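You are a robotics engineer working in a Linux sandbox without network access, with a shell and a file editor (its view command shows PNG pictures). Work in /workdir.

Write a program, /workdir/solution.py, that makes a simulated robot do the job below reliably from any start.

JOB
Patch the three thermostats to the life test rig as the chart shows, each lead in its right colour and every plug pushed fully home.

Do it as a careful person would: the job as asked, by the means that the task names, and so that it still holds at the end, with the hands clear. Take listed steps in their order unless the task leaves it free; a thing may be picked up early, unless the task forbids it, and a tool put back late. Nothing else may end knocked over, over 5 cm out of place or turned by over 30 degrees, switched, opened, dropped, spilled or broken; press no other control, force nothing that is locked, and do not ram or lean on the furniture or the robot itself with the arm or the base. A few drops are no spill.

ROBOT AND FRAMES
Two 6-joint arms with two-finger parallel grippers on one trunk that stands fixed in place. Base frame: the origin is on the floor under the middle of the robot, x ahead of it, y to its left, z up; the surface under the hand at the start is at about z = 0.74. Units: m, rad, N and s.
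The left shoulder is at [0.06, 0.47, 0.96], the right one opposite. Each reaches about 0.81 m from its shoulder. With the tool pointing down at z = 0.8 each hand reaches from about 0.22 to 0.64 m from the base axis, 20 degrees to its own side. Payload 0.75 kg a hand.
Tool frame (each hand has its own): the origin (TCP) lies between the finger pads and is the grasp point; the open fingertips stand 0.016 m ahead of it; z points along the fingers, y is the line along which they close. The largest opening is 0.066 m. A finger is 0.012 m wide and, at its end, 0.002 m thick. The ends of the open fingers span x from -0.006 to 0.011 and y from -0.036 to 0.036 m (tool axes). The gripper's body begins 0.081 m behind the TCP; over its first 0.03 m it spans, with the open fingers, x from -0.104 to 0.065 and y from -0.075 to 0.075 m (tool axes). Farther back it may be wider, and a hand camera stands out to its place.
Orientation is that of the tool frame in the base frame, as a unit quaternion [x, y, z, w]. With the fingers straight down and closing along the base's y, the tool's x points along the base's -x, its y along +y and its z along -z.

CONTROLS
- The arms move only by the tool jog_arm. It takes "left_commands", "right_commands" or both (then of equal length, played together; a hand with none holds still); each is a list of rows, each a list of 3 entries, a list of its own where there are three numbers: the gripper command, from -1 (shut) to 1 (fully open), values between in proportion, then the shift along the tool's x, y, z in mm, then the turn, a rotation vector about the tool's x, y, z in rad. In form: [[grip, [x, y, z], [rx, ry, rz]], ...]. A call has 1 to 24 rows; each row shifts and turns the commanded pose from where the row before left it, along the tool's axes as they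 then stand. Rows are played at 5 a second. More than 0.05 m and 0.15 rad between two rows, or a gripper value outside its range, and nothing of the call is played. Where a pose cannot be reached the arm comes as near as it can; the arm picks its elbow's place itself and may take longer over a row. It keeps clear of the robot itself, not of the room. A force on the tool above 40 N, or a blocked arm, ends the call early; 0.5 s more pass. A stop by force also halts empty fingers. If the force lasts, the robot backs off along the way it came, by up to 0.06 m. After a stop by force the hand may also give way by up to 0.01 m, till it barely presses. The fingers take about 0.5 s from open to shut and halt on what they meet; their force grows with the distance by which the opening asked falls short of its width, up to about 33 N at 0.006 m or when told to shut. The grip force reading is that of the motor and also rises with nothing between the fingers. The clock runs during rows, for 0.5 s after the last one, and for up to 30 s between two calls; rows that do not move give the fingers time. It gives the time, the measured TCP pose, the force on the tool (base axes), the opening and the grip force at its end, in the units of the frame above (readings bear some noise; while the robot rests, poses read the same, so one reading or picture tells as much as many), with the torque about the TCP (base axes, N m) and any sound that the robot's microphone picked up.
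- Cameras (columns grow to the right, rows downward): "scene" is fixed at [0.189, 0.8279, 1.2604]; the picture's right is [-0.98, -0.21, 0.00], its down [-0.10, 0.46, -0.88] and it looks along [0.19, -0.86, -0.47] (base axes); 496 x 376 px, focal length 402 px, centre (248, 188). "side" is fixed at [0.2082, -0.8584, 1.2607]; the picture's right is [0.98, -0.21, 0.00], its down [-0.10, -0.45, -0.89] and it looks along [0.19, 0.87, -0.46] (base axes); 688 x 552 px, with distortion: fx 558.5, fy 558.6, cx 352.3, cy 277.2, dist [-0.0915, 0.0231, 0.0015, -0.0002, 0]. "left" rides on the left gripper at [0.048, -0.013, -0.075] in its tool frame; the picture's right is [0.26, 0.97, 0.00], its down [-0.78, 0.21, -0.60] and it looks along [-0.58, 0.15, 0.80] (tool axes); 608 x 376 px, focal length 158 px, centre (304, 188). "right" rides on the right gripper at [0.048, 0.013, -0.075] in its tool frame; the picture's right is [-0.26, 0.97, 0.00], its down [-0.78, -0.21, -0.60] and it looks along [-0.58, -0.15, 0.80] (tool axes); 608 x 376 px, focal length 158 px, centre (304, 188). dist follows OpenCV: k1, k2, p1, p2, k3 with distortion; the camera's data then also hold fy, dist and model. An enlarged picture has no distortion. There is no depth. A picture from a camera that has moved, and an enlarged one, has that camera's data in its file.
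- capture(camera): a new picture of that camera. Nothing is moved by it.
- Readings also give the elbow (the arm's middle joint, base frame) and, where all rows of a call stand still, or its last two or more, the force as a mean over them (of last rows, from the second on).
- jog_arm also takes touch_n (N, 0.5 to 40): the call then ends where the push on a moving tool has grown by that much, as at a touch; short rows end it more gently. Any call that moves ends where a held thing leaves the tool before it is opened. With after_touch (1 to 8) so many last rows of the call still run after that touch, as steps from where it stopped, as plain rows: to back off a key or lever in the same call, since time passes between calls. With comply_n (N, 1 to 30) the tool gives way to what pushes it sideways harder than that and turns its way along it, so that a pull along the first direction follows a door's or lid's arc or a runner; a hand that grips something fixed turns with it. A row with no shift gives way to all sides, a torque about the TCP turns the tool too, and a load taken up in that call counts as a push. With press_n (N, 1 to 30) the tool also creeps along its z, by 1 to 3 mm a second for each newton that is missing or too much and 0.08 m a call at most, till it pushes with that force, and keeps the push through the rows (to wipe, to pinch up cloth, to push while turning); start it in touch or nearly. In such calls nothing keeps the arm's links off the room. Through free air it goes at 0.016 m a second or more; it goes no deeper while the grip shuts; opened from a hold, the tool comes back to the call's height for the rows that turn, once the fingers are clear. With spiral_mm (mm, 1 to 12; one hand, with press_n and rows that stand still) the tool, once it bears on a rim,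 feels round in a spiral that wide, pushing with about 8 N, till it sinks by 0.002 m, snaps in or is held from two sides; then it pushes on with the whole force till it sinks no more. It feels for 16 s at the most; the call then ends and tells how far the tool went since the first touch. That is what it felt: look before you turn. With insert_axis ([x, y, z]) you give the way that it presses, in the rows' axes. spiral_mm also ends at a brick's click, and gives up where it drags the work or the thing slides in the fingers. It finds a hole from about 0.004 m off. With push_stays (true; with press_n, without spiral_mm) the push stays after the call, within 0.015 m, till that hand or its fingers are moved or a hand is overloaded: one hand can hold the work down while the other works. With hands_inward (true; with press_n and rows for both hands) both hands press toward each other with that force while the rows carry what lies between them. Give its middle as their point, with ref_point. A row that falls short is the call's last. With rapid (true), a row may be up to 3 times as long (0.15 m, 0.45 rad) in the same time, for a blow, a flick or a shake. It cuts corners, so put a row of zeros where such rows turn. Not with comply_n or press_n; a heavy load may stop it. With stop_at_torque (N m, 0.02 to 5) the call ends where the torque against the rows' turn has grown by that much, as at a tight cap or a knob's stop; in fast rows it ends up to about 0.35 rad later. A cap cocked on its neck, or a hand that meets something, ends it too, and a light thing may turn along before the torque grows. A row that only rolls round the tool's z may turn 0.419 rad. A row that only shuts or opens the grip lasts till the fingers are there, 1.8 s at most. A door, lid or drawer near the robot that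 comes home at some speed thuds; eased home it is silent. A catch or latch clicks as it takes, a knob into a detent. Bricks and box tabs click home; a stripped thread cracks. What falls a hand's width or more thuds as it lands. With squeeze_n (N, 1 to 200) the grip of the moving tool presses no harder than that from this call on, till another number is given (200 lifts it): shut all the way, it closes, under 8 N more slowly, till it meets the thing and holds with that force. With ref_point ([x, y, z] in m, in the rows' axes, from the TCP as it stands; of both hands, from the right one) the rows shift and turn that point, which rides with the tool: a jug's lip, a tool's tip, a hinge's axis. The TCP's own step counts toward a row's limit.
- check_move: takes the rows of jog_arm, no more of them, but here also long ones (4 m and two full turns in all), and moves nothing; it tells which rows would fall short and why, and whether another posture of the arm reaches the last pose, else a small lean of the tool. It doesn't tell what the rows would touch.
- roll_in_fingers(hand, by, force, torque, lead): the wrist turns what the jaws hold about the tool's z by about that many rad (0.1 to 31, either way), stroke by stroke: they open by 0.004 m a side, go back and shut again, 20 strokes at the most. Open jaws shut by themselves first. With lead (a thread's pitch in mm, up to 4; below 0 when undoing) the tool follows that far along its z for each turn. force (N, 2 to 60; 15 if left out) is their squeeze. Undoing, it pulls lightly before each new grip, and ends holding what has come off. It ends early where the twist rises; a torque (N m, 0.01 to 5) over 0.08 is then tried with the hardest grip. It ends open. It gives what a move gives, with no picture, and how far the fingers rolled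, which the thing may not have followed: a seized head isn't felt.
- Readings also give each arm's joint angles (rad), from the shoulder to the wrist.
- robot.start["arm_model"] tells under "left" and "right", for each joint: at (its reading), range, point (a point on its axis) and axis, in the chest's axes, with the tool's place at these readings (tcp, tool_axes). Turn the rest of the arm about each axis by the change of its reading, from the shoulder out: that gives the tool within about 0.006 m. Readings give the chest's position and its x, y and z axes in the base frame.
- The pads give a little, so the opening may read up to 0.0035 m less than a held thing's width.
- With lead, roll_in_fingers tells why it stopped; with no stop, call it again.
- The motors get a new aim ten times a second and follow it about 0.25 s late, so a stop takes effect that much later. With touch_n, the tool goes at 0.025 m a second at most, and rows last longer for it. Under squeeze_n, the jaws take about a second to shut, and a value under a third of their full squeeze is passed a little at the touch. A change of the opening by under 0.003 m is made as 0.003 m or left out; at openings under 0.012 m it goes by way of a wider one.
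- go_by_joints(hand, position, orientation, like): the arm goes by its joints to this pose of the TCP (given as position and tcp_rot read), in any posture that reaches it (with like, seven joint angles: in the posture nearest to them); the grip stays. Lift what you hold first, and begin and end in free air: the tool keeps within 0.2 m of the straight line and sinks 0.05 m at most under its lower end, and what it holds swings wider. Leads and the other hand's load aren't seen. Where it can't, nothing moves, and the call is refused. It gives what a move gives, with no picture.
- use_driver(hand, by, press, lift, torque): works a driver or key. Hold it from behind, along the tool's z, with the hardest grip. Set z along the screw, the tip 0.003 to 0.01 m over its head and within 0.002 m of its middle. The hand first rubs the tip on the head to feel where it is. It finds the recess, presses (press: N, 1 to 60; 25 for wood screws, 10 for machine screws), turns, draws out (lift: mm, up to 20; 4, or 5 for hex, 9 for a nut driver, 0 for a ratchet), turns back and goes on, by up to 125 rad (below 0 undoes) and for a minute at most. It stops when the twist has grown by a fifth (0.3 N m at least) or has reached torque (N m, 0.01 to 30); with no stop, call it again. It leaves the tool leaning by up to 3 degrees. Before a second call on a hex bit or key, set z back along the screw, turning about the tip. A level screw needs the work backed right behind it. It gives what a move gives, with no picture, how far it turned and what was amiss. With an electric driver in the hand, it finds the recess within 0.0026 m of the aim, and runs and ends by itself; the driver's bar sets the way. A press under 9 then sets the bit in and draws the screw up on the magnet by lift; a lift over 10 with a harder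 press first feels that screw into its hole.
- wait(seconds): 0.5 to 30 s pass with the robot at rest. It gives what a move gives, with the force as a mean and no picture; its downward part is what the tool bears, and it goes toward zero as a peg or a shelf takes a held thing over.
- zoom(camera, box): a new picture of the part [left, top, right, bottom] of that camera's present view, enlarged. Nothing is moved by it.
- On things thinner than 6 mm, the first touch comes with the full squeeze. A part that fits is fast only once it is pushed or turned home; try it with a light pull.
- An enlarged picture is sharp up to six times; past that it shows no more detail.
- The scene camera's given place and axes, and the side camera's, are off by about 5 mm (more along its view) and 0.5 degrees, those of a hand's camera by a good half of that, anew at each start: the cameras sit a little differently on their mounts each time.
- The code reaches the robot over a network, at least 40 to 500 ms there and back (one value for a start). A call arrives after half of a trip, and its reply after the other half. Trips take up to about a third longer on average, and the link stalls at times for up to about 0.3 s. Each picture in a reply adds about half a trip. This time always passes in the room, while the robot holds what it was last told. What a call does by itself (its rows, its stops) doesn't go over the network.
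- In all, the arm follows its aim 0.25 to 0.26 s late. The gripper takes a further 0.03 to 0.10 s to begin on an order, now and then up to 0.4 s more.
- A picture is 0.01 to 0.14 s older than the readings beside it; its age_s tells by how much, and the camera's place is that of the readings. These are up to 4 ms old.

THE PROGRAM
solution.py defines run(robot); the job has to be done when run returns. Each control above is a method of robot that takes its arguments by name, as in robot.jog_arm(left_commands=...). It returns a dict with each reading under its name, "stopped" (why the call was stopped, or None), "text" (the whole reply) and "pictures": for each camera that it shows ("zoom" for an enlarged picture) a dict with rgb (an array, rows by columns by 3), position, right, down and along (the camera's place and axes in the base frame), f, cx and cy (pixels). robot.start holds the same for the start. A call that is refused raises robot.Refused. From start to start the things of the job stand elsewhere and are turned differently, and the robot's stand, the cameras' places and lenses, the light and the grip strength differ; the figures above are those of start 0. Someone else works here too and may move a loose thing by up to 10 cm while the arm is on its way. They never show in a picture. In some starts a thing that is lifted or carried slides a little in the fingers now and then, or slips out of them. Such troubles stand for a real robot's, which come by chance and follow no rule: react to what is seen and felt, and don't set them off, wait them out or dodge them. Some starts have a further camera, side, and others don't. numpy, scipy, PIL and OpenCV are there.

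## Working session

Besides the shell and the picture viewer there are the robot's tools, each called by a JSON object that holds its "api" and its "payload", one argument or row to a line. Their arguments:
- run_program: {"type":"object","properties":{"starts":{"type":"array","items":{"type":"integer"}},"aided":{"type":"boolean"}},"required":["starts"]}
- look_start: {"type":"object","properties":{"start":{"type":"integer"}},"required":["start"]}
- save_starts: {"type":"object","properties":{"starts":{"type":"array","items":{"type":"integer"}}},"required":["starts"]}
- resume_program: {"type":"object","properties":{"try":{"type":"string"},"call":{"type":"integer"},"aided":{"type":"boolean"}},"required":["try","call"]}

Start 0 reads:
t: 0.0
left_position: [0.3664, 0.2016, 1.016]
left_tcp_rot: [0.002, 1.0, 0.008, -0.008]
left_ft_force: [0.9, -0.8, 0.5]
left_moment: [0.01, 0.04, 0.01]
left_opening: 0.066
left_finger_force: 0.1
left_joint angles: [0.719, 0.182, 0.0, 1.484, -0.002, 1.497, 0.716]
left_elbow: [0.1451, 0.3961, 1.2438]
right_position: [0.3133, -0.164, 1.0395]
right_tcp_rot: [-0.002, 1.0, -0.009, -0.007]
right_ft_force: [-0.3, -0.2, -0.8]
right_moment: [0.07, -0.02, 0.03]
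right_opening: 0.066
right_finger_force: 0.2
right_joint angles: [0.88, 0.143, 0.0, 1.459, 0.0, 1.562, 0.874]
right_elbow: [0.1251, -0.3921, 1.2479]
chest position: [0.0001, 0.0002, 0.9601]
chest axes: [[1.0, 0.0, 0.0], [0.0, 1.0, 0.0], [0.0, 0.0, 1.0]]
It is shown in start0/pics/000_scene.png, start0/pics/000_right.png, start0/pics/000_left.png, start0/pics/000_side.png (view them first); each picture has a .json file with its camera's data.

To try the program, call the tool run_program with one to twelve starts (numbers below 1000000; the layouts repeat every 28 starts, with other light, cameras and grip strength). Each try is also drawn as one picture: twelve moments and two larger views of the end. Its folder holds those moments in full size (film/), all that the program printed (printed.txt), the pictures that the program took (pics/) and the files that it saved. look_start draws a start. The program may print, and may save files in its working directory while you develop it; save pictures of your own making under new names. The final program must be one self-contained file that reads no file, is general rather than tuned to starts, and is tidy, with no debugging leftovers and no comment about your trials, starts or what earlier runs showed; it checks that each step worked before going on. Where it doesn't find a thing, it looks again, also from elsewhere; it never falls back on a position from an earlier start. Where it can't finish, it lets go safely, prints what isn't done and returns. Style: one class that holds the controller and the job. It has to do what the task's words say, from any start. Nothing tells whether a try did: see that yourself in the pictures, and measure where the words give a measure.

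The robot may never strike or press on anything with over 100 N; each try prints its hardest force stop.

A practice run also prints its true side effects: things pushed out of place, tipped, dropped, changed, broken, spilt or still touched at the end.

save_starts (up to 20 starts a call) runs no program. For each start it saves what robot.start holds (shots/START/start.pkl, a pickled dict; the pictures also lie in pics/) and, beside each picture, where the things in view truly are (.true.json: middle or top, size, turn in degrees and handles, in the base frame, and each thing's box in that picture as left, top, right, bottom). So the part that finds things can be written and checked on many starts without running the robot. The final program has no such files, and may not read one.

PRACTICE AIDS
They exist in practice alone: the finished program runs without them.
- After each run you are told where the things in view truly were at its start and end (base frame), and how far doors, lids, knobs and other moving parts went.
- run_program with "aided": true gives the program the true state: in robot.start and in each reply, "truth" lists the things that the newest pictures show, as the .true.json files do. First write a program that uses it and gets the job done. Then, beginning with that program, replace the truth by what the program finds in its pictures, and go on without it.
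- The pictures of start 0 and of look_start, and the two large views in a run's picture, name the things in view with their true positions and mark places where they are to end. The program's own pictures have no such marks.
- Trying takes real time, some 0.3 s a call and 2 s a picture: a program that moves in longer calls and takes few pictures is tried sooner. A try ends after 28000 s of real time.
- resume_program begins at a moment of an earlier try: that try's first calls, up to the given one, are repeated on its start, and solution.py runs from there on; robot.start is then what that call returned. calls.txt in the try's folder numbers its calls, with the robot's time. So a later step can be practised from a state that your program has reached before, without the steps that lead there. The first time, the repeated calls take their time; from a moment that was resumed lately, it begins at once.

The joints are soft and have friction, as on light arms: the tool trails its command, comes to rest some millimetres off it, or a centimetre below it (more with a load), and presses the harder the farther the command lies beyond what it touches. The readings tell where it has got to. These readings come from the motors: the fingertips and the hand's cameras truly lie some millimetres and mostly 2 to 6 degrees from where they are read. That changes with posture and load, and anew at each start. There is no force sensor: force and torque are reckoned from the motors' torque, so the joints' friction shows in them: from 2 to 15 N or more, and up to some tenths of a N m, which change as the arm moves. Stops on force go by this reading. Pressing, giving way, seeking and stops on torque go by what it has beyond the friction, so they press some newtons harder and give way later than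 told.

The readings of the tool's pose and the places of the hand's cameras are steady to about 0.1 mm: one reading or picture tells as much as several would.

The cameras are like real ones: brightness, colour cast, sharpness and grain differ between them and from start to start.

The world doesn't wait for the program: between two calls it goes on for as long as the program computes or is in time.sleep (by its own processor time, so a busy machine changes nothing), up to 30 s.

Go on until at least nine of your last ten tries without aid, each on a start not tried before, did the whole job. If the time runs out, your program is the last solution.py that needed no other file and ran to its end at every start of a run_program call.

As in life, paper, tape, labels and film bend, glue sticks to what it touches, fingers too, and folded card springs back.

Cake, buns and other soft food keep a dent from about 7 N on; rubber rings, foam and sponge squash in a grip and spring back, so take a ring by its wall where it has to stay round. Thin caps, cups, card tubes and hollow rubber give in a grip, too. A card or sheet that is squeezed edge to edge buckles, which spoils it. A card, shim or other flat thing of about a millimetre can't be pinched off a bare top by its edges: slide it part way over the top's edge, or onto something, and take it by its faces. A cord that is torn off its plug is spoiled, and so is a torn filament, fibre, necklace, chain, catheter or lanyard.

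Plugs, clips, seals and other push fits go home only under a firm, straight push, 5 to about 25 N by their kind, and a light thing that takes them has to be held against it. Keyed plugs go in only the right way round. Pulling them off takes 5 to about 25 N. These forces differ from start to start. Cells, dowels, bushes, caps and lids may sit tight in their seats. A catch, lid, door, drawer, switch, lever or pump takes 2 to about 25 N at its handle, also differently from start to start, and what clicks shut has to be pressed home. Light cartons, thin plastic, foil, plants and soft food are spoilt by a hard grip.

```bash
cd /workdir; ls -laR . | head -50; for f in start0/pics/*.json; do echo $f; cat $f; echo; done; nproc; free -g; python3 -c "import cv2,scipy,numpy;print(cv2.__version__,scipy.__version__,numpy.__version__)"; pip list 2>/dev/null
```

```text
.:
total 16
drwxr-xr-x  4 agent agent 4096 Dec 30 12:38 .
drwxr-xr-x 22 root  root  4096 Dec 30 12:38 ..
drwxr-xr-x  2 agent agent 4096 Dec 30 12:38 pics
drwxr-xr-x  3 agent agent 4096 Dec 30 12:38 start0

./pics:
total 8
drwxr-xr-x 2 agent agent 4096 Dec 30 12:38 .
drwxr-xr-x 4 agent agent 4096 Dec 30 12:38 ..

./start0:
total 12
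drwxr-xr-x 3 agent agent 4096 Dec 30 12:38 .
drwxr-xr-x 4 agent agent 4096 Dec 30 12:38 ..
drwxr-xr-x 2 agent agent 4096 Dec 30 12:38 pics

./start0/pics:
total 1512
drwxr-xr-x 2 agent agent   4096 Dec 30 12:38 .
drwxr-xr-x 3 agent agent   4096 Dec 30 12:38 ..
-rw-r--r-- 1 agent agent    197 Jan  1  1970 000_left.json
-rw-r--r-- 1 agent agent 385009 Jan  1  1970 000_left.png
-rw-r--r-- 1 agent agent    198 Jan  1  1970 000_right.json
-rw-r--r-- 1 agent agent 301948 Jan  1  1970 000_right.png
-rw-r--r-- 1 agent agent    197 Jan  1  1970 000_scene.json
-rw-r--r-- 1 agent agent 295502 Jan  1  1970 000_scene.png
-rw-r--r-- 1 agent agent    277 Jan  1  1970 000_side.json
-rw-r--r-- 1 agent agent 532532 Jan  1  1970 000_side.png
start0/pics/000_left.json
{"position": [0.3198, 0.1891, 1.0916], "right": [-0.2518, 0.9676, 0.0202], "down": [0.786, 0.1922, 0.5876], "along": [0.5646, 0.1638, -0.8089], "f": 158.2, "cx": 304.0, "cy": 188.0, "age_s": 0.018}
start0/pics/000_right.json
{"position": [0.2663, -0.15, 1.115], "right": [0.2517, 0.9676, -0.0193], "down": [0.7854, -0.1926, 0.5882], "along": [0.5655, -0.1632, -0.8085], "f": 158.2, "cx": 304.0, "cy": 188.0, "age_s": 0.047}
start0/pics/000_scene.json
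{"position": [0.189, 0.8279, 1.2604], "right": [-0.9775, -0.211, 0.0], "down": [-0.0997, 0.4619, -0.8813], "along": [0.1859, -0.8615, -0.4725], "f": 402.5, "cx": 248.0, "cy": 188.0, "age_s": 0.049}
start0/pics/000_side.json
{"position": [0.2082, -0.8584, 1.2607], "right": [0.9777, -0.2101, 0.0], "down": [-0.096, -0.4465, -0.8896], "along": [0.1869, 0.8697, -0.4567], "f": 558.5, "cx": 352.3, "cy": 277.2, "fy": 558.6, "dist": [-0.0915, 0.0231, 0.0015, -0.0002, 0], "model": "radial", "age_s": 0.043}
2
               total        used        free      shared  buff/cache   available
Mem:               3           0           3           0           0           3
Swap:              0           0           0
4.12.0 1.16.1 2.3.5
```

View /workdir/start0/pics/000_scene.png

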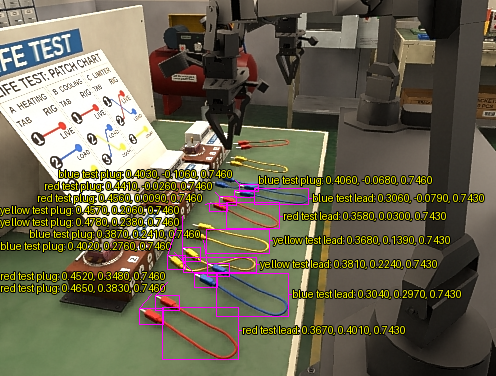

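View /workdir/start0/pics/000_right.png

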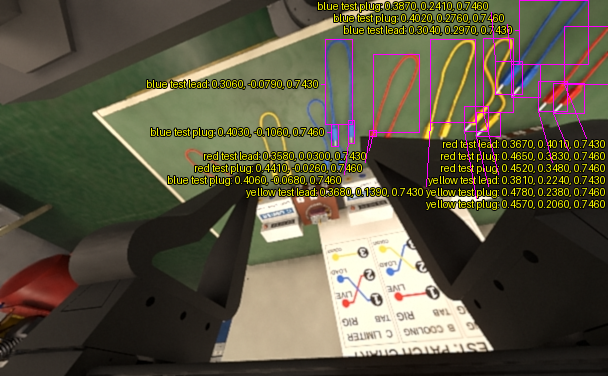

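View /workdir/start0/pics/000_left.png

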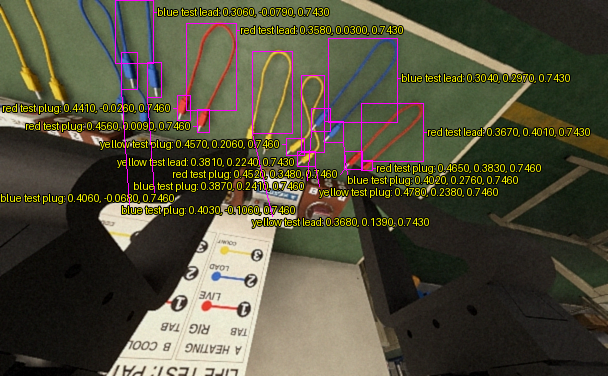

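View /workdir/start0/pics/000_side.png

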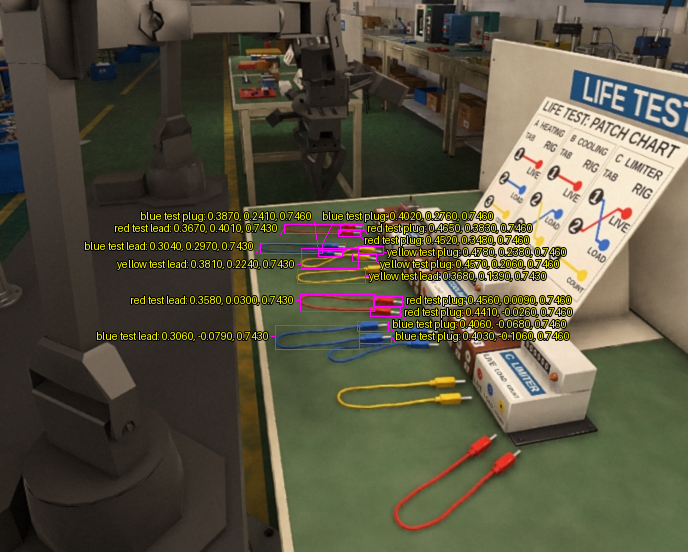

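{"api": "save_starts", "payload": {
  "starts": [0,1,2,3,4,5,6,7,8,9,10,11,12,13]
}}

```text
shots/0: start.pkl, pics/000_scene.true.json, pics/000_right.true.json, pics/000_left.true.json, pics/000_side.true.json
shots/1: start.pkl, pics/000_scene.true.json, pics/000_right.true.json, pics/000_left.true.json, pics/000_side.true.json
shots/2: start.pkl, pics/000_scene.true.json, pics/000_right.true.json, pics/000_left.true.json, pics/000_side.true.json
shots/3: start.pkl, pics/000_scene.true.json, pics/000_right.true.json, pics/000_left.true.json, pics/000_side.true.json
shots/4: start.pkl, pics/000_scene.true.json, pics/000_right.true.json, pics/000_left.true.json, pics/000_side.true.json
shots/5: start.pkl, pics/000_scene.true.json, pics/000_right.true.json, pics/000_left.true.json, pics/000_side.true.json
shots/6: start.pkl, pics/000_scene.true.json, pics/000_right.true.json, pics/000_left.true.json, pics/000_side.true.json
shots/7: start.pkl, pics/000_scene.true.json, pics/000_right.true.json, pics/000_left.true.json, pics/000_side.true.json
shots/8: start.pkl, pics/000_scene.true.json, pics/000_right.true.json, pics/000_left.true.json, pics/000_side.true.json
shots/9: start.pkl, pics/000_scene.true.json, pics/000_right.true.json, pics/000_left.true.json, pics/000_side.true.json
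shots/10: start.pkl, pics/000_scene.true.json, pics/000_right.true.json, pics/000_left.true.json, pics/000_side.true.json
shots/11: start.pkl, pics/000_scene.true.json, pics/000_right.true.json, pics/000_left.true.json, pics/000_side.true.json
shots/12: start.pkl, pics/000_scene.true.json, pics/000_right.true.json, pics/000_left.true.json, pics/000_side.true.json
shots/13: start.pkl, pics/000_scene.true.json, pics/000_right.true.json, pics/000_left.true.json, pics/000_side.true.json
```

```bash
cd /workdir; ls -R shots | head -40; cat shots/0/pics/*.true.json | head -150
```

```text
shots:
0
1
10
11
12
13
2
3
4
5
6
7
8
9

shots/0:
pics
start.pkl

shots/0/pics:
000_left.json
000_left.png
000_left.true.json
000_right.json
000_right.png
000_right.true.json
000_scene.json
000_scene.png
000_scene.true.json
000_side.json
000_side.png
000_side.true.json

shots/1:
pics
start.pkl

shots/1/pics:
000_left.json
{"time_s": 0.0, "things": [{"name": "red test lead", "centre": [0.367, 0.401, 0.743], "corners": [[0.317, 0.436, 0.742], [0.307, 0.412, 0.742], [0.428, 0.357, 0.746], [0.442, 0.392, 0.746]], "top_z": 0.746, "box": [361, 103, 423, 161]}, {"name": "red test plug", "centre": [0.465, 0.383, 0.746], "size": [0.012, 0.012, 0.054], "yaw": -111.0, "tilt": 90, "foot_top_z": [0.74, 0.752], "box": [361, 160, 372, 170]}, {"name": "red test plug", "centre": [0.452, 0.348, 0.746], "size": [0.012, 0.012, 0.054], "yaw": -111.0, "tilt": 90, "foot_top_z": [0.74, 0.752], "box": [344, 151, 362, 169]}, {"name": "blue test lead", "centre": [0.304, 0.297, 0.743], "corners": [[0.252, 0.331, 0.742], [0.241, 0.305, 0.742], [0.364, 0.251, 0.746], [0.379, 0.286, 0.746]], "top_z": 0.746, "box": [328, 38, 397, 122]}, {"name": "blue test plug", "centre": [0.402, 0.276, 0.746], "size": [0.012, 0.012, 0.054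], "yaw": -113.0, "tilt": 90, "foot_top_z": [0.74, 0.752], "box": [324, 121, 343, 142]}, {"name": "blue test plug", "centre": [0.387, 0.241, 0.746], "size": [0.012, 0.012, 0.054], "yaw": -113.0, "tilt": 90, "foot_top_z": [0.74, 0.752], "box": [311, 108, 330, 131]}, {"name": "yellow test lead", "centre": [0.381, 0.224, 0.743], "corners": [[0.453, 0.254, 0.746], [0.322, 0.22, 0.742], [0.329, 0.196, 0.742], [0.457, 0.251, 0.746]], "top_z": 0.746, "box": [301, 75, 324, 152]}, {"name": "yellow test plug", "centre": [0.478, 0.238, 0.746], "size": [0.012, 0.012, 0.054], "yaw": -123.0, "tilt": 90, "foot_top_z": [0.74, 0.752], "box": [297, 151, 315, 166]}, {"name": "yellow test plug", "centre": [0.457, 0.206, 0.746], "size": [0.012, 0.012, 0.054], "yaw": -123.0, "tilt": 90, "foot_top_z": [0.74, 0.752], "box": [286, 138, 304, 155]}, {"name": "red test lead", "centre": [0.358, 0.03, 0.743], "corners": [[0.31, 0.067, 0.742], [0.298, 0.043, 0.742], [0.418, -0.016, 0.746], [0.433, 0.019, 0.746]], "top_z": 0.746, "box": [186, 23, 236, 110]}, {"name": "red test plug", "centre": [0.456, 0.009, 0.746], "size": [0.012, 0.012, 0.054], "yaw": -113.0, "tilt": 90, "foot_top_z": [0.74, 0.752], "box": [197, 109, 209, 132]}, {"name": "red test plug", "centre": [0.441, -0.026, 0.746], "size": [0.012, 0.012, 0.054], "yaw": -113.0, "tilt": 90, "foot_top_z": [0.74, 0.752], "box": [177, 95, 190, 120]}, {"name": "blue test lead", "centre": [0.306, -0.079, 0.743], "corners": [[0.247, -0.062, 0.742], [0.245, -0.09, 0.742], [0.378, -0.104, 0.746], [0.381, -0.066, 0.746]], "top_z": 0.746, "box": [115, 0, 153, 63]}, {"name": "blue test plug", "centre": [0.406, -0.068, 0.746], "size": [0.012, 0.012, 0.054], "yaw": -95.0, "tilt": 90, "foot_top_z": [0.74, 0.752], "box": [147, 62, 161, 97]}, {"name": "blue test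 plug", "centre": [0.403, -0.106, 0.746], "size": [0.012, 0.012, 0.054], "yaw": -95.0, "tilt": 90, "foot_top_z": [0.74, 0.752], "box": [121, 52, 137, 89]}, {"name": "yellow test lead", "centre": [0.368, 0.139, 0.743], "corners": [[0.309, 0.159, 0.742], [0.308, 0.133, 0.742], [0.438, 0.11, 0.746], [0.443, 0.148, 0.746]], "top_z": 0.746, "box": [252, 51, 292, 133]}]}{"time_s": 0.0, "things": [{"name": "red test lead", "centre": [0.367, 0.401, 0.743], "corners": [[0.317, 0.436, 0.742], [0.307, 0.412, 0.742], [0.428, 0.357, 0.746], [0.442, 0.392, 0.746]], "top_z": 0.746, "box": [564, 26, 608, 84]}, {"name": "red test plug", "centre": [0.465, 0.383, 0.746], "size": [0.012, 0.012, 0.054], "yaw": -111.0, "tilt": 90, "foot_top_z": [0.74, 0.752], "box": [553, 83, 584, 113]}, {"name": "red test plug", "centre": [0.452, 0.348, 0.746], "size": [0.012, 0.012, 0.054], "yaw": -111.0, "tilt": 90, "foot_top_z": [0.74, 0.752], "box": [538, 81, 567, 111]}, {"name": "blue test lead", "centre": [0.304, 0.297, 0.743], "corners": [[0.252, 0.331, 0.742], [0.241, 0.305, 0.742], [0.364, 0.251, 0.746], [0.379, 0.286, 0.746]], "top_z": 0.746, "box": [519, 0, 588, 64]}, {"name": "blue test plug", "centre": [0.402, 0.276, 0.746], "size": [0.012, 0.012, 0.054], "yaw": -113.0, "tilt": 90, "foot_top_z": [0.74, 0.752], "box": [511, 64, 540, 97]}, {"name": "blue test plug", "centre": [0.387, 0.241, 0.746], "size": [0.012, 0.012, 0.054], "yaw": -113.0, "tilt": 90, "foot_top_z": [0.74, 0.752], "box": [495, 61, 522, 94]}, {"name": "yellow test lead", "centre": [0.381, 0.224, 0.743], "corners": [[0.453, 0.254, 0.746], [0.322, 0.22, 0.742], [0.329, 0.196, 0.742], [0.457, 0.251, 0.746]], "top_z": 0.746, "box": [483, 38, 513, 112]}, {"name": "yellow test plug", "centre": [0.478, 0.238, 0.746], "size": [0.012, 0.012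, 0.054], "yaw": -123.0, "tilt": 90, "foot_top_z": [0.74, 0.752], "box": [476, 112, 500, 136]}, {"name": "yellow test plug", "centre": [0.457, 0.206, 0.746], "size": [0.012, 0.012, 0.054], "yaw": -123.0, "tilt": 90, "foot_top_z": [0.74, 0.752], "box": [464, 106, 488, 131]}, {"name": "red test lead", "centre": [0.358, 0.03, 0.743], "corners": [[0.31, 0.067, 0.742], [0.298, 0.043, 0.742], [0.418, -0.016, 0.746], [0.433, 0.019, 0.746]], "top_z": 0.746, "box": [373, 54, 419, 132]}, {"name": "red test plug", "centre": [0.456, 0.009, 0.746], "size": [0.012, 0.012, 0.054], "yaw": -113.0, "tilt": 90, "foot_top_z": [0.74, 0.752]}, {"name": "red test plug", "centre": [0.441, -0.026, 0.746], "size": [0.012, 0.012, 0.054], "yaw": -113.0, "tilt": 90, "foot_top_z": [0.74, 0.752], "box": [369, 130, 376, 136]}, {"name": "blue test lead", "centre": [0.306, -0.079, 0.743], "corners": [[0.247, -0.062, 0.742], [0.245, -0.09, 0.742], [0.378, -0.104, 0.746], [0.381, -0.066, 0.746]], "top_z": 0.746, "box": [325, 39, 352, 124]}, {"name": "blue test plug", "centre": [0.406, -0.068, 0.746], "size": [0.012, 0.012, 0.054], "yaw": -95.0, "tilt": 90, "foot_top_z": [0.74, 0.752], "box": [348, 120, 354, 143]}, {"name": "blue test plug", "centre": [0.403, -0.106, 0.746], "size": [0.012, 0.012, 0.054], "yaw": -95.0, "tilt": 90, "foot_top_z": [0.74, 0.752], "box": [331, 124, 338, 146]}, {"name": "yellow test lead", "centre": [0.368, 0.139, 0.743], "corners": [[0.309, 0.159, 0.742], [0.308, 0.133, 0.742], [0.438, 0.11, 0.746], [0.443, 0.148, 0.746]], "top_z": 0.746, "box": [430, 39, 475, 122]}]}{"time_s": 0.0, "things": [{"name": "red test lead", "centre": [0.367, 0.401, 0.743], "corners": [[0.317, 0.436, 0.742], [0.307, 0.412, 0.742], [0.428, 0.357, 0.746], [0.442, 0.392, 0.746]], "top_z": 0.746, "box": [162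, 307, 238, 359]}, {"name": "red test plug", "centre": [0.465, 0.383, 0.746], "size": [0.012, 0.012, 0.054], "yaw": -111.0, "tilt": 90, "foot_top_z": [0.74, 0.752], "box": [139, 308, 163, 324]}, {"name": "red test plug", "centre": [0.452, 0.348, 0.746], "size": [0.012, 0.012, 0.054], "yaw": -111.0, "tilt": 90, "foot_top_z": [0.74, 0.752], "box": [155, 295, 179, 310]}, {"name": "blue test lead", "centre": [0.304, 0.297, 0.743], "corners": [[0.252, 0.331, 0.742], [0.241, 0.305, 0.742], [0.364, 0.251, 0.746], [0.379, 0.286, 0.746]], "top_z": 0.746, "box": [216, 273, 288, 316]}, {"name": "blue test plug", "centre": [0.402, 0.276, 0.746], "size": [0.012, 0.012, 0.054], "yaw": -113.0, "tilt": 90, "foot_top_z": [0.74, 0.752], "box": [194, 273, 217, 287]}, {"name": "blue test plug", "centre": [0.387, 0.241, 0.746], "size": [0.012, 0.012, 0.054], "yaw": -113.0, "tilt": 90, "foot_top_z": [0.74, 0.752], "box": [207, 263, 229, 276]}, {"name": "yellow test lead", "centre": [0.381, 0.224, 0.743], "corners": [[0.453, 0.254, 0.746], [0.322, 0.22, 0.742], [0.329, 0.196, 0.742], [0.457, 0.251, 0.746]], "top_z": 0.746, "box": [183, 257, 256, 272]}, {"name": "yellow test plug", "centre": [0.478, 0.238, 0.746], "size": [0.012, 0.012, 0.054], "yaw": -123.0, "tilt": 90, "foot_top_z": [0.74, 0.752], "box": [167, 255, 185, 269]}, {"name": "yellow test plug", "centre": [0.457, 0.206, 0.746], "size": [0.012, 0.012, 0.054], "yaw": -123.0, "tilt": 90, "foot_top_z": [0.74, 0.752], "box": [182, 247, 200, 261]}, {"name": "red test lead", "centre": [0.358, 0.03, 0.743], "corners": [[0.31, 0.067, 0.742], [0.298, 0.043, 0.742], [0.418, -0.016, 0.746], [0.433, 0.019, 0.746]], "top_z": 0.746, "box": [226, 202, 279, 228]}, {"name": "red test plug", "centre": [0.456, 0.009, 0.746], "size": [0.012, 0.012, 0.054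], "yaw": -113.0, "tilt": 90, "foot_top_z": [0.74, 0.752], "box": [209, 203, 227, 211]}, {"name": "red test plug", "centre": [0.441, -0.026, 0.746], "size": [0.012, 0.012, 0.054], "yaw": -113.0, "tilt": 90, "foot_top_z": [0.74, 0.752], "box": [219, 196, 236, 205]}, {"name": "blue test lead", "centre": [0.306, -0.079, 0.743], "corners": [[0.247, -0.062, 0.742], [0.245, -0.09, 0.742], [0.378, -0.104, 0.746], [0.381, -0.066, 0.746]], "top_z": 0.746, "box": [254, 188, 308, 204]}, {"name": "blue test plug", "centre": [0.406, -0.068, 0.746], "size": [0.012, 0.012, 0.054], "yaw": -95.0, "tilt": 90, "foot_top_z": [0.74, 0.752], "box": [234, 190, 254, 197]}, {"name": "blue test plug", "centre": [0.403, -0.106, 0.746], "size": [0.012, 0.012, 0.054], "yaw": -95.0, "tilt": 90, "foot_top_z": [0.74, 0.752], "box": [239, 184, 258, 191]}, {"name": "yellow test lead", "centre": [0.368, 0.139, 0.743], "corners": [[0.309, 0.159, 0.742], [0.308, 0.133, 0.742], [0.438, 0.11, 0.746], [0.443, 0.148, 0.746]], "top_z": 0.746, "box": [206, 229, 269, 253]}]}{"time_s": 0.0, "things": [{"name": "red test lead", "centre": [0.367, 0.401, 0.743], "corners": [[0.317, 0.436, 0.742], [0.307, 0.412, 0.742], [0.428, 0.357, 0.746], [0.442, 0.392, 0.746]], "top_z": 0.746, "box": [284, 224, 340, 233]}, {"name": "red test plug", "centre": [0.465, 0.383, 0.746], "size": [0.012, 0.012, 0.054], "yaw": -111.0, "tilt": 90, "foot_top_z": [0.74, 0.752], "box": [340, 224, 363, 230]}, {"name": "red test plug", "centre": [0.452, 0.348, 0.746], "size": [0.012, 0.012, 0.054], "yaw": -111.0, "tilt": 90, "foot_top_z": [0.74, 0.752], "box": [338, 229, 360, 236]}, {"name": "blue test lead", "centre": [0.304, 0.297, 0.743], "corners": [[0.252, 0.331, 0.742], [0.241, 0.305, 0.742], [0.364, 0.251, 0.746], [0.379, 0.286, 0.746]],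 "top_z": 0.746, "box": [260, 243, 322, 253]}, {"name": "blue test plug", "centre": [0.402, 0.276, 0.746], "size": [0.012, 0.012, 0.054], "yaw": -113.0, "tilt": 90, "foot_top_z": [0.74, 0.752], "box": [322, 243, 345, 250]}, {"name": "blue test plug", "centre": [0.387, 0.241, 0.746], "size": [0.012, 0.012, 0.054], "yaw": -113.0, "tilt": 90, "foot_top_z": [0.74, 0.752], "box": [318, 250, 342, 256]}, {"name": "yellow test lead", "centre": [0.381, 0.224, 0.743], "corners": [[0.453, 0.254, 0.746], [0.322, 0.22, 0.742], [0.329, 0.196, 0.742], [0.457, 0.251, 0.746]], "top_z": 0.746, "box": [301, 248, 358, 268]}, {"name": "yellow test plug", "centre": [0.478, 0.238, 0.746], "size": [0.012, 0.012, 0.054], "yaw": -123.0, "tilt": 90, "foot_top_z": [0.74, 0.752], "box": [358, 246, 383, 254]}, {"name": "yellow test plug", "centre": [0.457, 0.206, 0.746], "size": [0.012, 0.012, 0.054], "yaw": -123.0, "tilt": 90, "foot_top_z": [0.74, 0.752], "box": [352, 253, 376, 261]}, {"name": "red test lead", "centre": [0.358, 0.03, 0.743], "corners": [[0.31, 0.067, 0.742], [0.298, 0.043, 0.742], [0.418, -0.016, 0.746], [0.433, 0.019, 0.746]], "top_z": 0.746, "box": [300, 294, 374, 311]}, {"name": "red test plug", "centre": [0.456, 0.009, 0.746], "size": [0.012, 0.012, 0.054], "yaw": -113.0, "tilt": 90, "foot_top_z": [0.74, 0.752], "box": [373, 296, 402, 306]}, {"name": "red test plug", "centre": [0.441, -0.026, 0.746], "size": [0.012, 0.012, 0.054], "yaw": -113.0, "tilt": 90, "foot_top_z": [0.74, 0.752], "box": [370, 307, 400, 316]}, {"name": "blue test lead", "centre": [0.306, -0.079, 0.743], "corners": [[0.247, -0.062, 0.742], [0.245, -0.09, 0.742], [0.378, -0.104, 0.746], [0.381, -0.066, 0.746]], "top_z": 0.746, "box": [275, 325, 359, 349]}, {"name": "blue test plug", "centre": [0.406, -0.068,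 0.746], "size": [0.012, 0.012, 0.054], "yaw": -95.0, "tilt": 90, "foot_top_z": [0.74, 0.752], "box": [357, 321, 388, 331]}, {"name": "blue test plug", "centre": [0.403, -0.106, 0.746], "size": [0.012, 0.012, 0.054], "yaw": -95.0, "tilt": 90, "foot_top_z": [0.74, 0.752], "box": [359, 333, 391, 343]}, {"name": "yellow test lead", "centre": [0.368, 0.139, 0.743], "corners": [[0.309, 0.159, 0.742], [0.308, 0.133, 0.742], [0.438, 0.11, 0.746], [0.443, 0.148, 0.746]], "top_z": 0.746, "box": [297, 269, 365, 283]}]}
```

```bash
cd /workdir; mkdir -p tmp; cat > tmp/mont.py <<'E'
import sys,cv2,numpy as np
def mont(ims,cols,out=None,scale=1,labels=None):
    ims=[cv2.imread(i) if isinstance(i,str) else i for i in ims]
    ims=[cv2.resize(i,None,fx=scale,fy=scale,interpolation=cv2.INTER_CUBIC if scale>1 else cv2.INTER_AREA) for i in ims]
    h=max(i.shape[0] for i in ims);w=max(i.shape[1] for i in ims)
    rows=(len(ims)+cols-1)//cols
    M=np.zeros((rows*h,cols*w,3),np.uint8)
    for k,i in enumerate(ims):
        if i.ndim==2:i=cv2.cvtColor(i,cv2.COLOR_GRAY2BGR)
        M[(k//cols)*h:(k//cols)*h+i.shape[0],(k%cols)*w:(k%cols)*w+i.shape[1]]=i
        if labels: cv2.putText(M,str(labels[k]),((k%cols)*w+4,(k//cols)*h+16),0,.55,(255,0,255),2)
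    if out: cv2.imwrite(out,M)
    return M
if __name__=='__main__':
    mont(sys.argv[4:],int(sys.argv[2]),sys.argv[1],float(sys.argv[3]),labels=[a.split('/')[-1][:-4] if 'shots' not in a else a.split('/')[1] for a in sys.argv[4:]])
E
python3 tmp/mont.py tmp/a.png 3 1 shots/{0,1,2,3,4,5,6,7,8}/pics/000_scene.png
python3 tmp/mont.py tmp/b.png 2 1 shots/{0,1,2,3}/pics/000_side.png
python3 - <<'E'
import pickle
d=pickle.load(open('shots/0/start.pkl','rb'))
for k,v in d.items():
    if k=='pictures':
        for c,p in v.items(): print(c,{a:(b if a!='rgb' else b.shape) for a,b in p.items()})
    else: print(k,':',v)
E
```

```text
stopped : None
text : t: 0.0
left_position: [0.3664, 0.2016, 1.016]
left_tcp_rot: [0.002, 1.0, 0.008, -0.008]
left_ft_force: [0.9, -0.8, 0.5]
left_moment: [0.01, 0.04, 0.01]
left_opening: 0.066
left_finger_force: 0.1
left_joint angles: [0.719, 0.182, 0.0, 1.484, -0.002, 1.497, 0.716]
left_elbow: [0.1451, 0.3961, 1.2438]
right_position: [0.3133, -0.164, 1.0395]
right_tcp_rot: [-0.002, 1.0, -0.009, -0.007]
right_ft_force: [-0.3, -0.2, -0.8]
right_moment: [0.07, -0.02, 0.03]
right_opening: 0.066
right_finger_force: 0.2
right_joint angles: [0.88, 0.143, 0.0, 1.459, 0.0, 1.562, 0.874]
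right_elbow: [0.1251, -0.3921, 1.2479]
chest position: [0.0001, 0.0002, 0.9601]
chest axes: [[1.0, 0.0, 0.0], [0.0, 1.0, 0.0], [0.0, 0.0, 1.0]]
t : 0.0
left_position : [0.3664, 0.2016, 1.016]
left_tcp_rot : [0.002, 1.0, 0.008, -0.008]
left_ft_force : [0.9, -0.8, 0.5]
left_moment : [0.01, 0.04, 0.01]
left_opening : 0.066
left_finger_force : 0.1
left_joint angles : [0.719, 0.182, 0.0, 1.484, -0.002, 1.497, 0.716]
left_elbow : [0.1451, 0.3961, 1.2438]
right_position : [0.3133, -0.164, 1.0395]
right_tcp_rot : [-0.002, 1.0, -0.009, -0.007]
right_ft_force : [-0.3, -0.2, -0.8]
right_moment : [0.07, -0.02, 0.03]
right_opening : 0.066
right_finger_force : 0.2
right_joint angles : [0.88, 0.143, 0.0, 1.459, 0.0, 1.562, 0.874]
right_elbow : [0.1251, -0.3921, 1.2479]
chest position : [0.0001, 0.0002, 0.9601]
chest axes : [[1.0, 0.0, 0.0], [0.0, 1.0, 0.0], [0.0, 0.0, 1.0]]
scene {'position': array([0.189 , 0.8279, 1.2604]), 'right': array([-0.9775, -0.211 ,  0.    ]), 'down': array([-0.0997,  0.4619, -0.8813]), 'along': array([ 0.1859, -0.8615, -0.4725]), 'f': 402.5, 'cx': 248.0, 'cy': 188.0, 'age_s': 0.049, 'rgb': (376, 496, 3)}
right {'position': array([ 0.2663, -0.15  ,  1.115 ]), 'right': array([ 0.2517,  0.9676, -0.0193]), 'down': array([ 0.7854, -0.1926,  0.5882]), 'along': array([ 0.5655, -0.1632, -0.8085]), 'f': 158.2, 'cx': 304.0, 'cy': 188.0, 'age_s': 0.047, 'rgb': (376, 608, 3)}
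left {'position': array([0.3198, 0.1891, 1.0916]), 'right': array([-0.2518,  0.9676,  0.0202]), 'down': array([0.786 , 0.1922, 0.5876]), 'along': array([ 0.5646,  0.1638, -0.8089]), 'f': 158.2, 'cx': 304.0, 'cy': 188.0, 'age_s': 0.018, 'rgb': (376, 608, 3)}
side {'position': array([ 0.2082, -0.8584,  1.2607]), 'right': array([ 0.9777, -0.2101,  0.    ]), 'down': array([-0.096 , -0.4465, -0.8896]), 'along': array([ 0.1869,  0.8697, -0.4567]), 'f': 558.5, 'cx': 352.3, 'cy': 277.2, 'fy': 558.6, 'dist': array([-0.0915,  0.0231,  0.0015, -0.0002,  0.    ]), 'model': 'radial', 'age_s': 0.043, 'rgb': (552, 688, 3)}
arm_model : {'left': {'at': [0.71995, 0.18221, 0.0, 1.4837, -0.00105, 1.49784, 0.71506], 'range': [[-3.05433, 3.05433], [-1.81514, 1.22173], [0.0, 0.0], [0.03491, 3.10669], [-3.05433, 3.05433], [-1.8326, 2.19911], [-3.05433, 3.05433]], 'point': [[0.06, 0.47, -0.0481], [0.06, 0.47, 0.0], [0.06, 0.47, 0.0], [0.1449, 0.3956, 0.2842], [0.2946, 0.2643, 0.2653], [0.3694, 0.1987, 0.2558], [0.3678, 0.2003, 0.151]], 'axis': [[0.0, 0.0, -1.0], [0.6593, 0.7519, 0.0], [0.0, 0.0, 0.0], [0.6593, 0.7519, 0.0], [-0.7485, 0.6563, 0.095], [0.6594, 0.7518, 0.0011], [0.016, -0.0154, 0.9998]], 'slides': [False, False, False, False, False, False, False], 'tcp': [0.3663, 0.2017, 0.0561], 'tool_axes': [[-0.9999, 0.0039, 0.0152], [0.0042, 0.9999, 0.0153], [-0.0152, 0.0154, -0.9998]]}, 'right': {'at': [0.87912, 0.14294, 0.0, 1.4584, 0.0007, 1.56277, 0.87389], 'range': [[-3.05433, 3.05433], [-1.81514, 1.22173], [0.0, 0.0], [0.03491, 3.10669], [-3.05433, 3.05433], [-1.8326, 2.19911], [-3.05433, 3.05433]], 'point': [[0.06, -0.47, -0.048], [0.06, -0.47, 0.0], [0.06, -0.47, 0.0], [0.1249, -0.3917, 0.2885], [0.2524, -0.2377, 0.2823], [0.3161, -0.1607, 0.2793], [0.3146, -0.1625, 0.1746]], 'axis': [[0.0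, 0.0, 1.0], [-0.7701, 0.6379, 0.0], [0.0, 0.0, 0.0], [-0.7701, 0.6379, 0.0], [0.6376, 0.7698, -0.0305], [-0.7701, 0.6379, 0.0006], [-0.0149, -0.017, -0.9997]], 'slides': [False, False, False, False, False, False, False], 'tcp': [0.3132, -0.1641, 0.0796], 'tool_axes': [[-0.9999, -0.0043, 0.0142], [-0.0045, 0.9998, -0.0169], [-0.0141, -0.017, -0.9998]]}}
```

View /workdir/tmp/a.png

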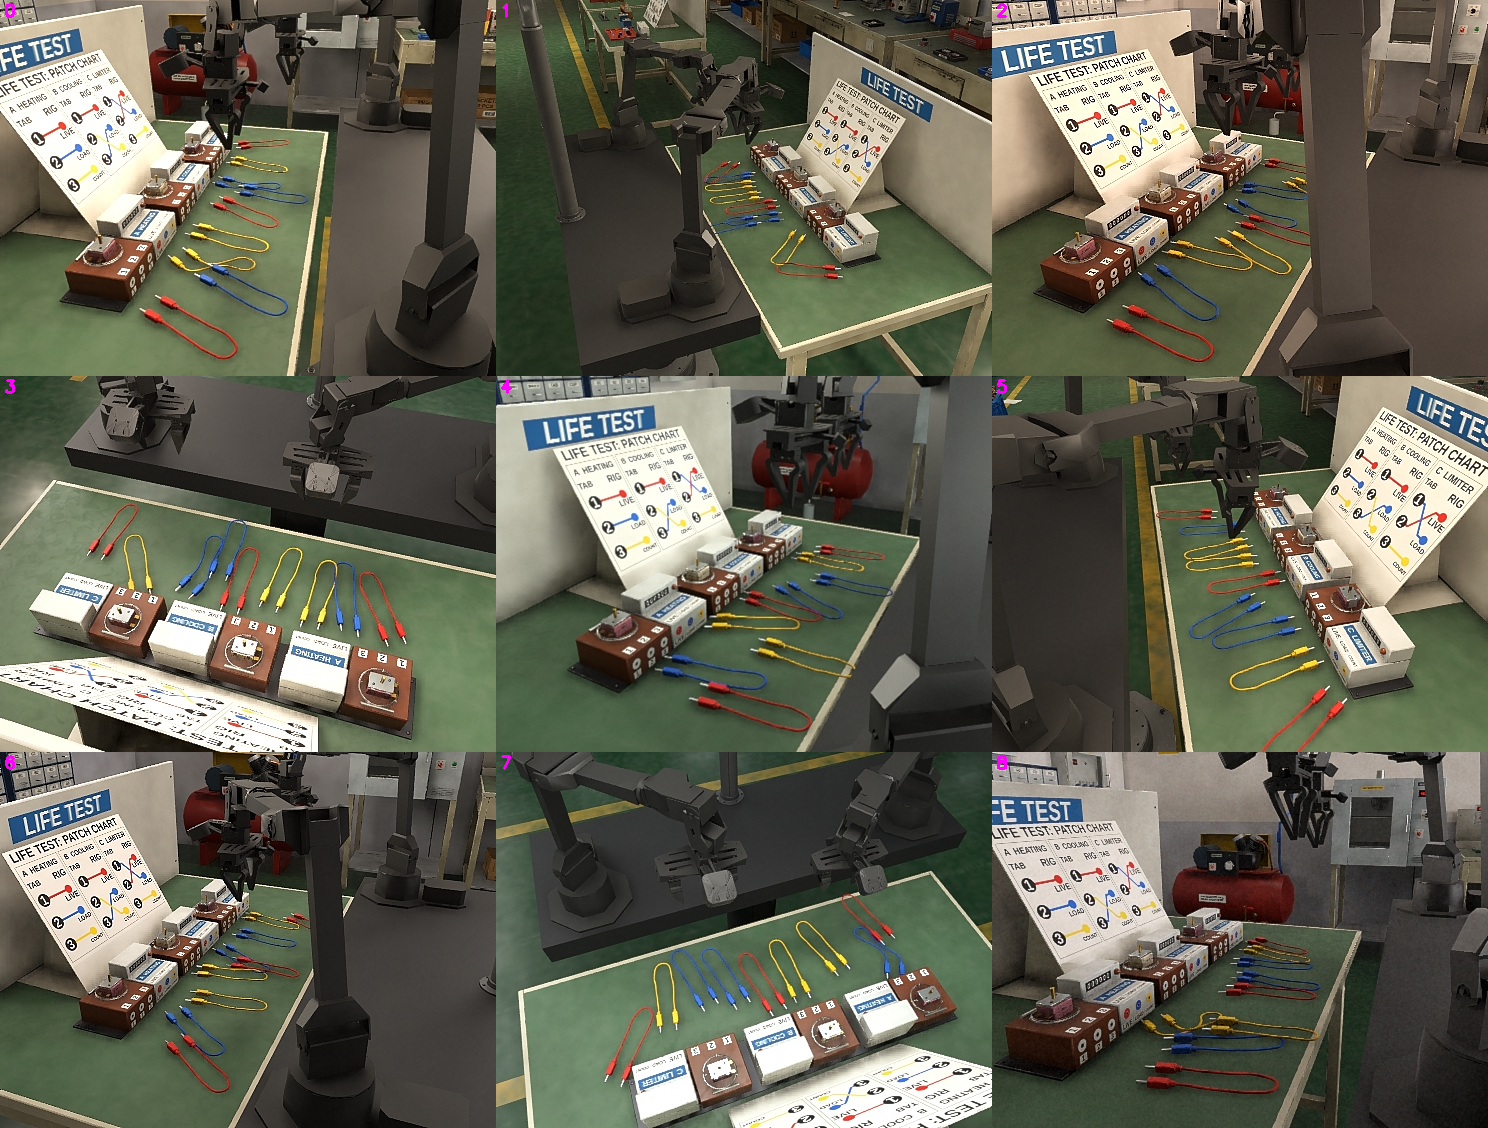

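View /workdir/tmp/b.png

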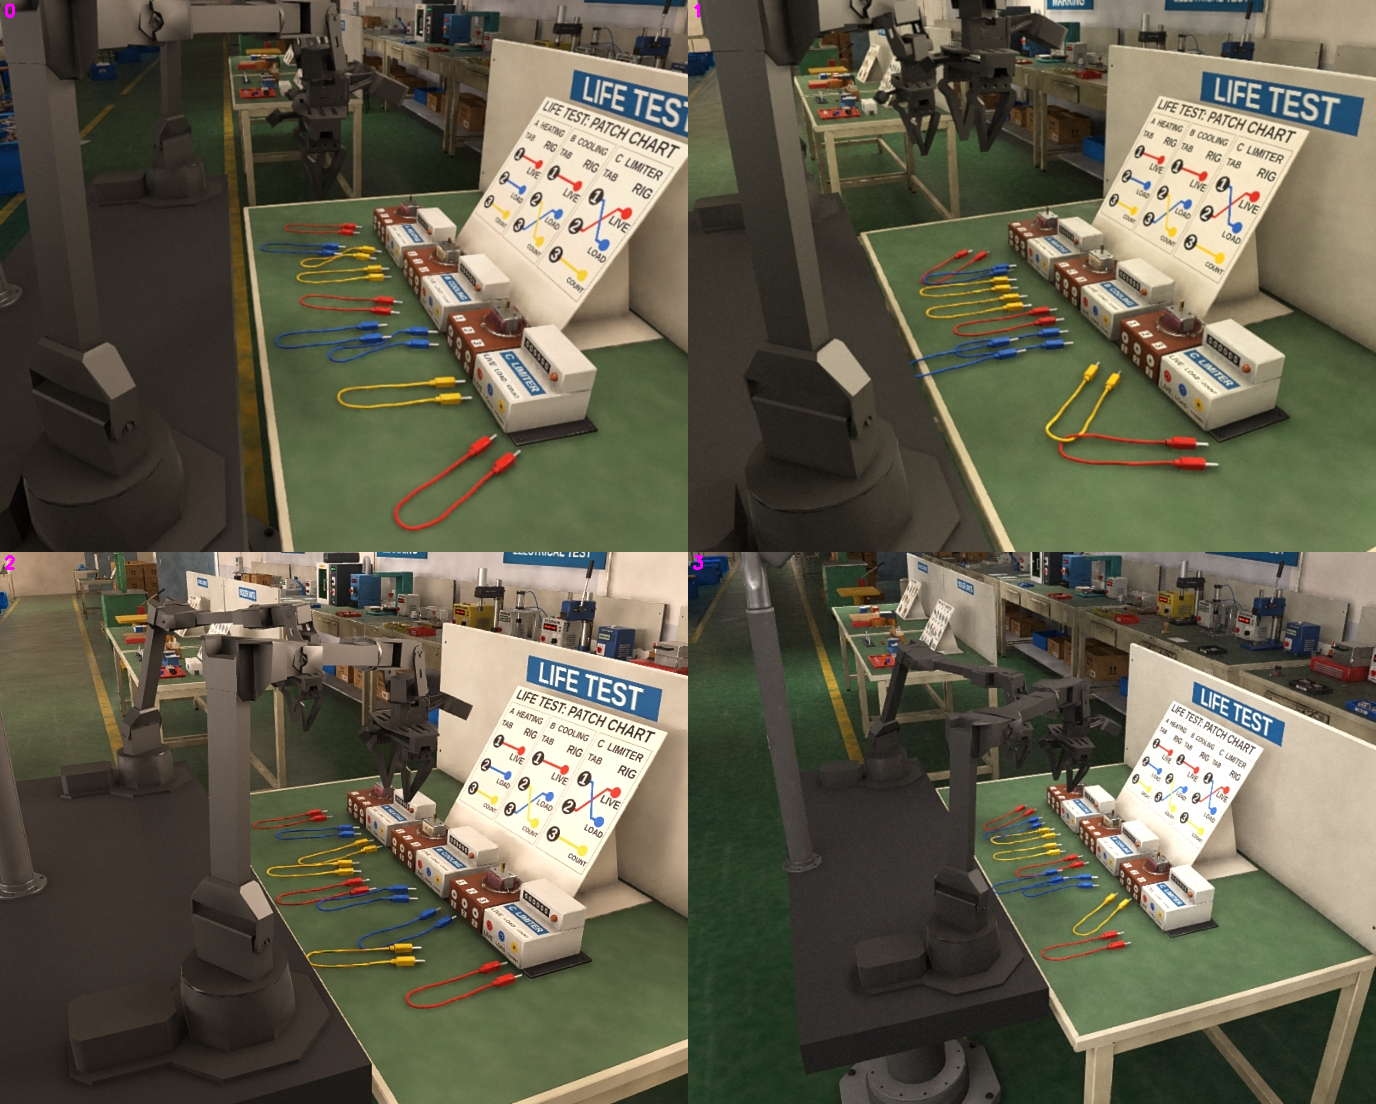

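{"api": "save_starts", "payload": {
  "starts": [14,15,16,17,18,19,20,21,22,23,24,25,26,27]
}}

```text
shots/14: start.pkl, pics/000_scene.true.json, pics/000_right.true.json, pics/000_left.true.json, pics/000_side.true.json
shots/15: start.pkl, pics/000_scene.true.json, pics/000_right.true.json, pics/000_left.true.json, pics/000_side.true.json
shots/16: start.pkl, pics/000_scene.true.json, pics/000_right.true.json, pics/000_left.true.json, pics/000_side.true.json
shots/17: start.pkl, pics/000_scene.true.json, pics/000_right.true.json, pics/000_left.true.json, pics/000_side.true.json
shots/18: start.pkl, pics/000_scene.true.json, pics/000_right.true.json, pics/000_left.true.json, pics/000_side.true.json
shots/19: start.pkl, pics/000_scene.true.json, pics/000_right.true.json, pics/000_left.true.json, pics/000_side.true.json
shots/20: start.pkl, pics/000_scene.true.json, pics/000_right.true.json, pics/000_left.true.json, pics/000_side.true.json
shots/21: start.pkl, pics/000_scene.true.json, pics/000_right.true.json, pics/000_left.true.json, pics/000_side.true.json
shots/22: start.pkl, pics/000_scene.true.json, pics/000_right.true.json, pics/000_left.true.json, pics/000_side.true.json
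shots/23: start.pkl, pics/000_scene.true.json, pics/000_right.true.json, pics/000_left.true.json, pics/000_side.true.json
shots/24: start.pkl, pics/000_scene.true.json, pics/000_right.true.json, pics/000_left.true.json, pics/000_side.true.json
shots/25: start.pkl, pics/000_scene.true.json, pics/000_right.true.json, pics/000_left.true.json, pics/000_side.true.json
shots/26: start.pkl, pics/000_scene.true.json, pics/000_right.true.json, pics/000_left.true.json, pics/000_side.true.json
shots/27: start.pkl, pics/000_scene.true.json, pics/000_right.true.json, pics/000_left.true.json, pics/000_side.true.json
```

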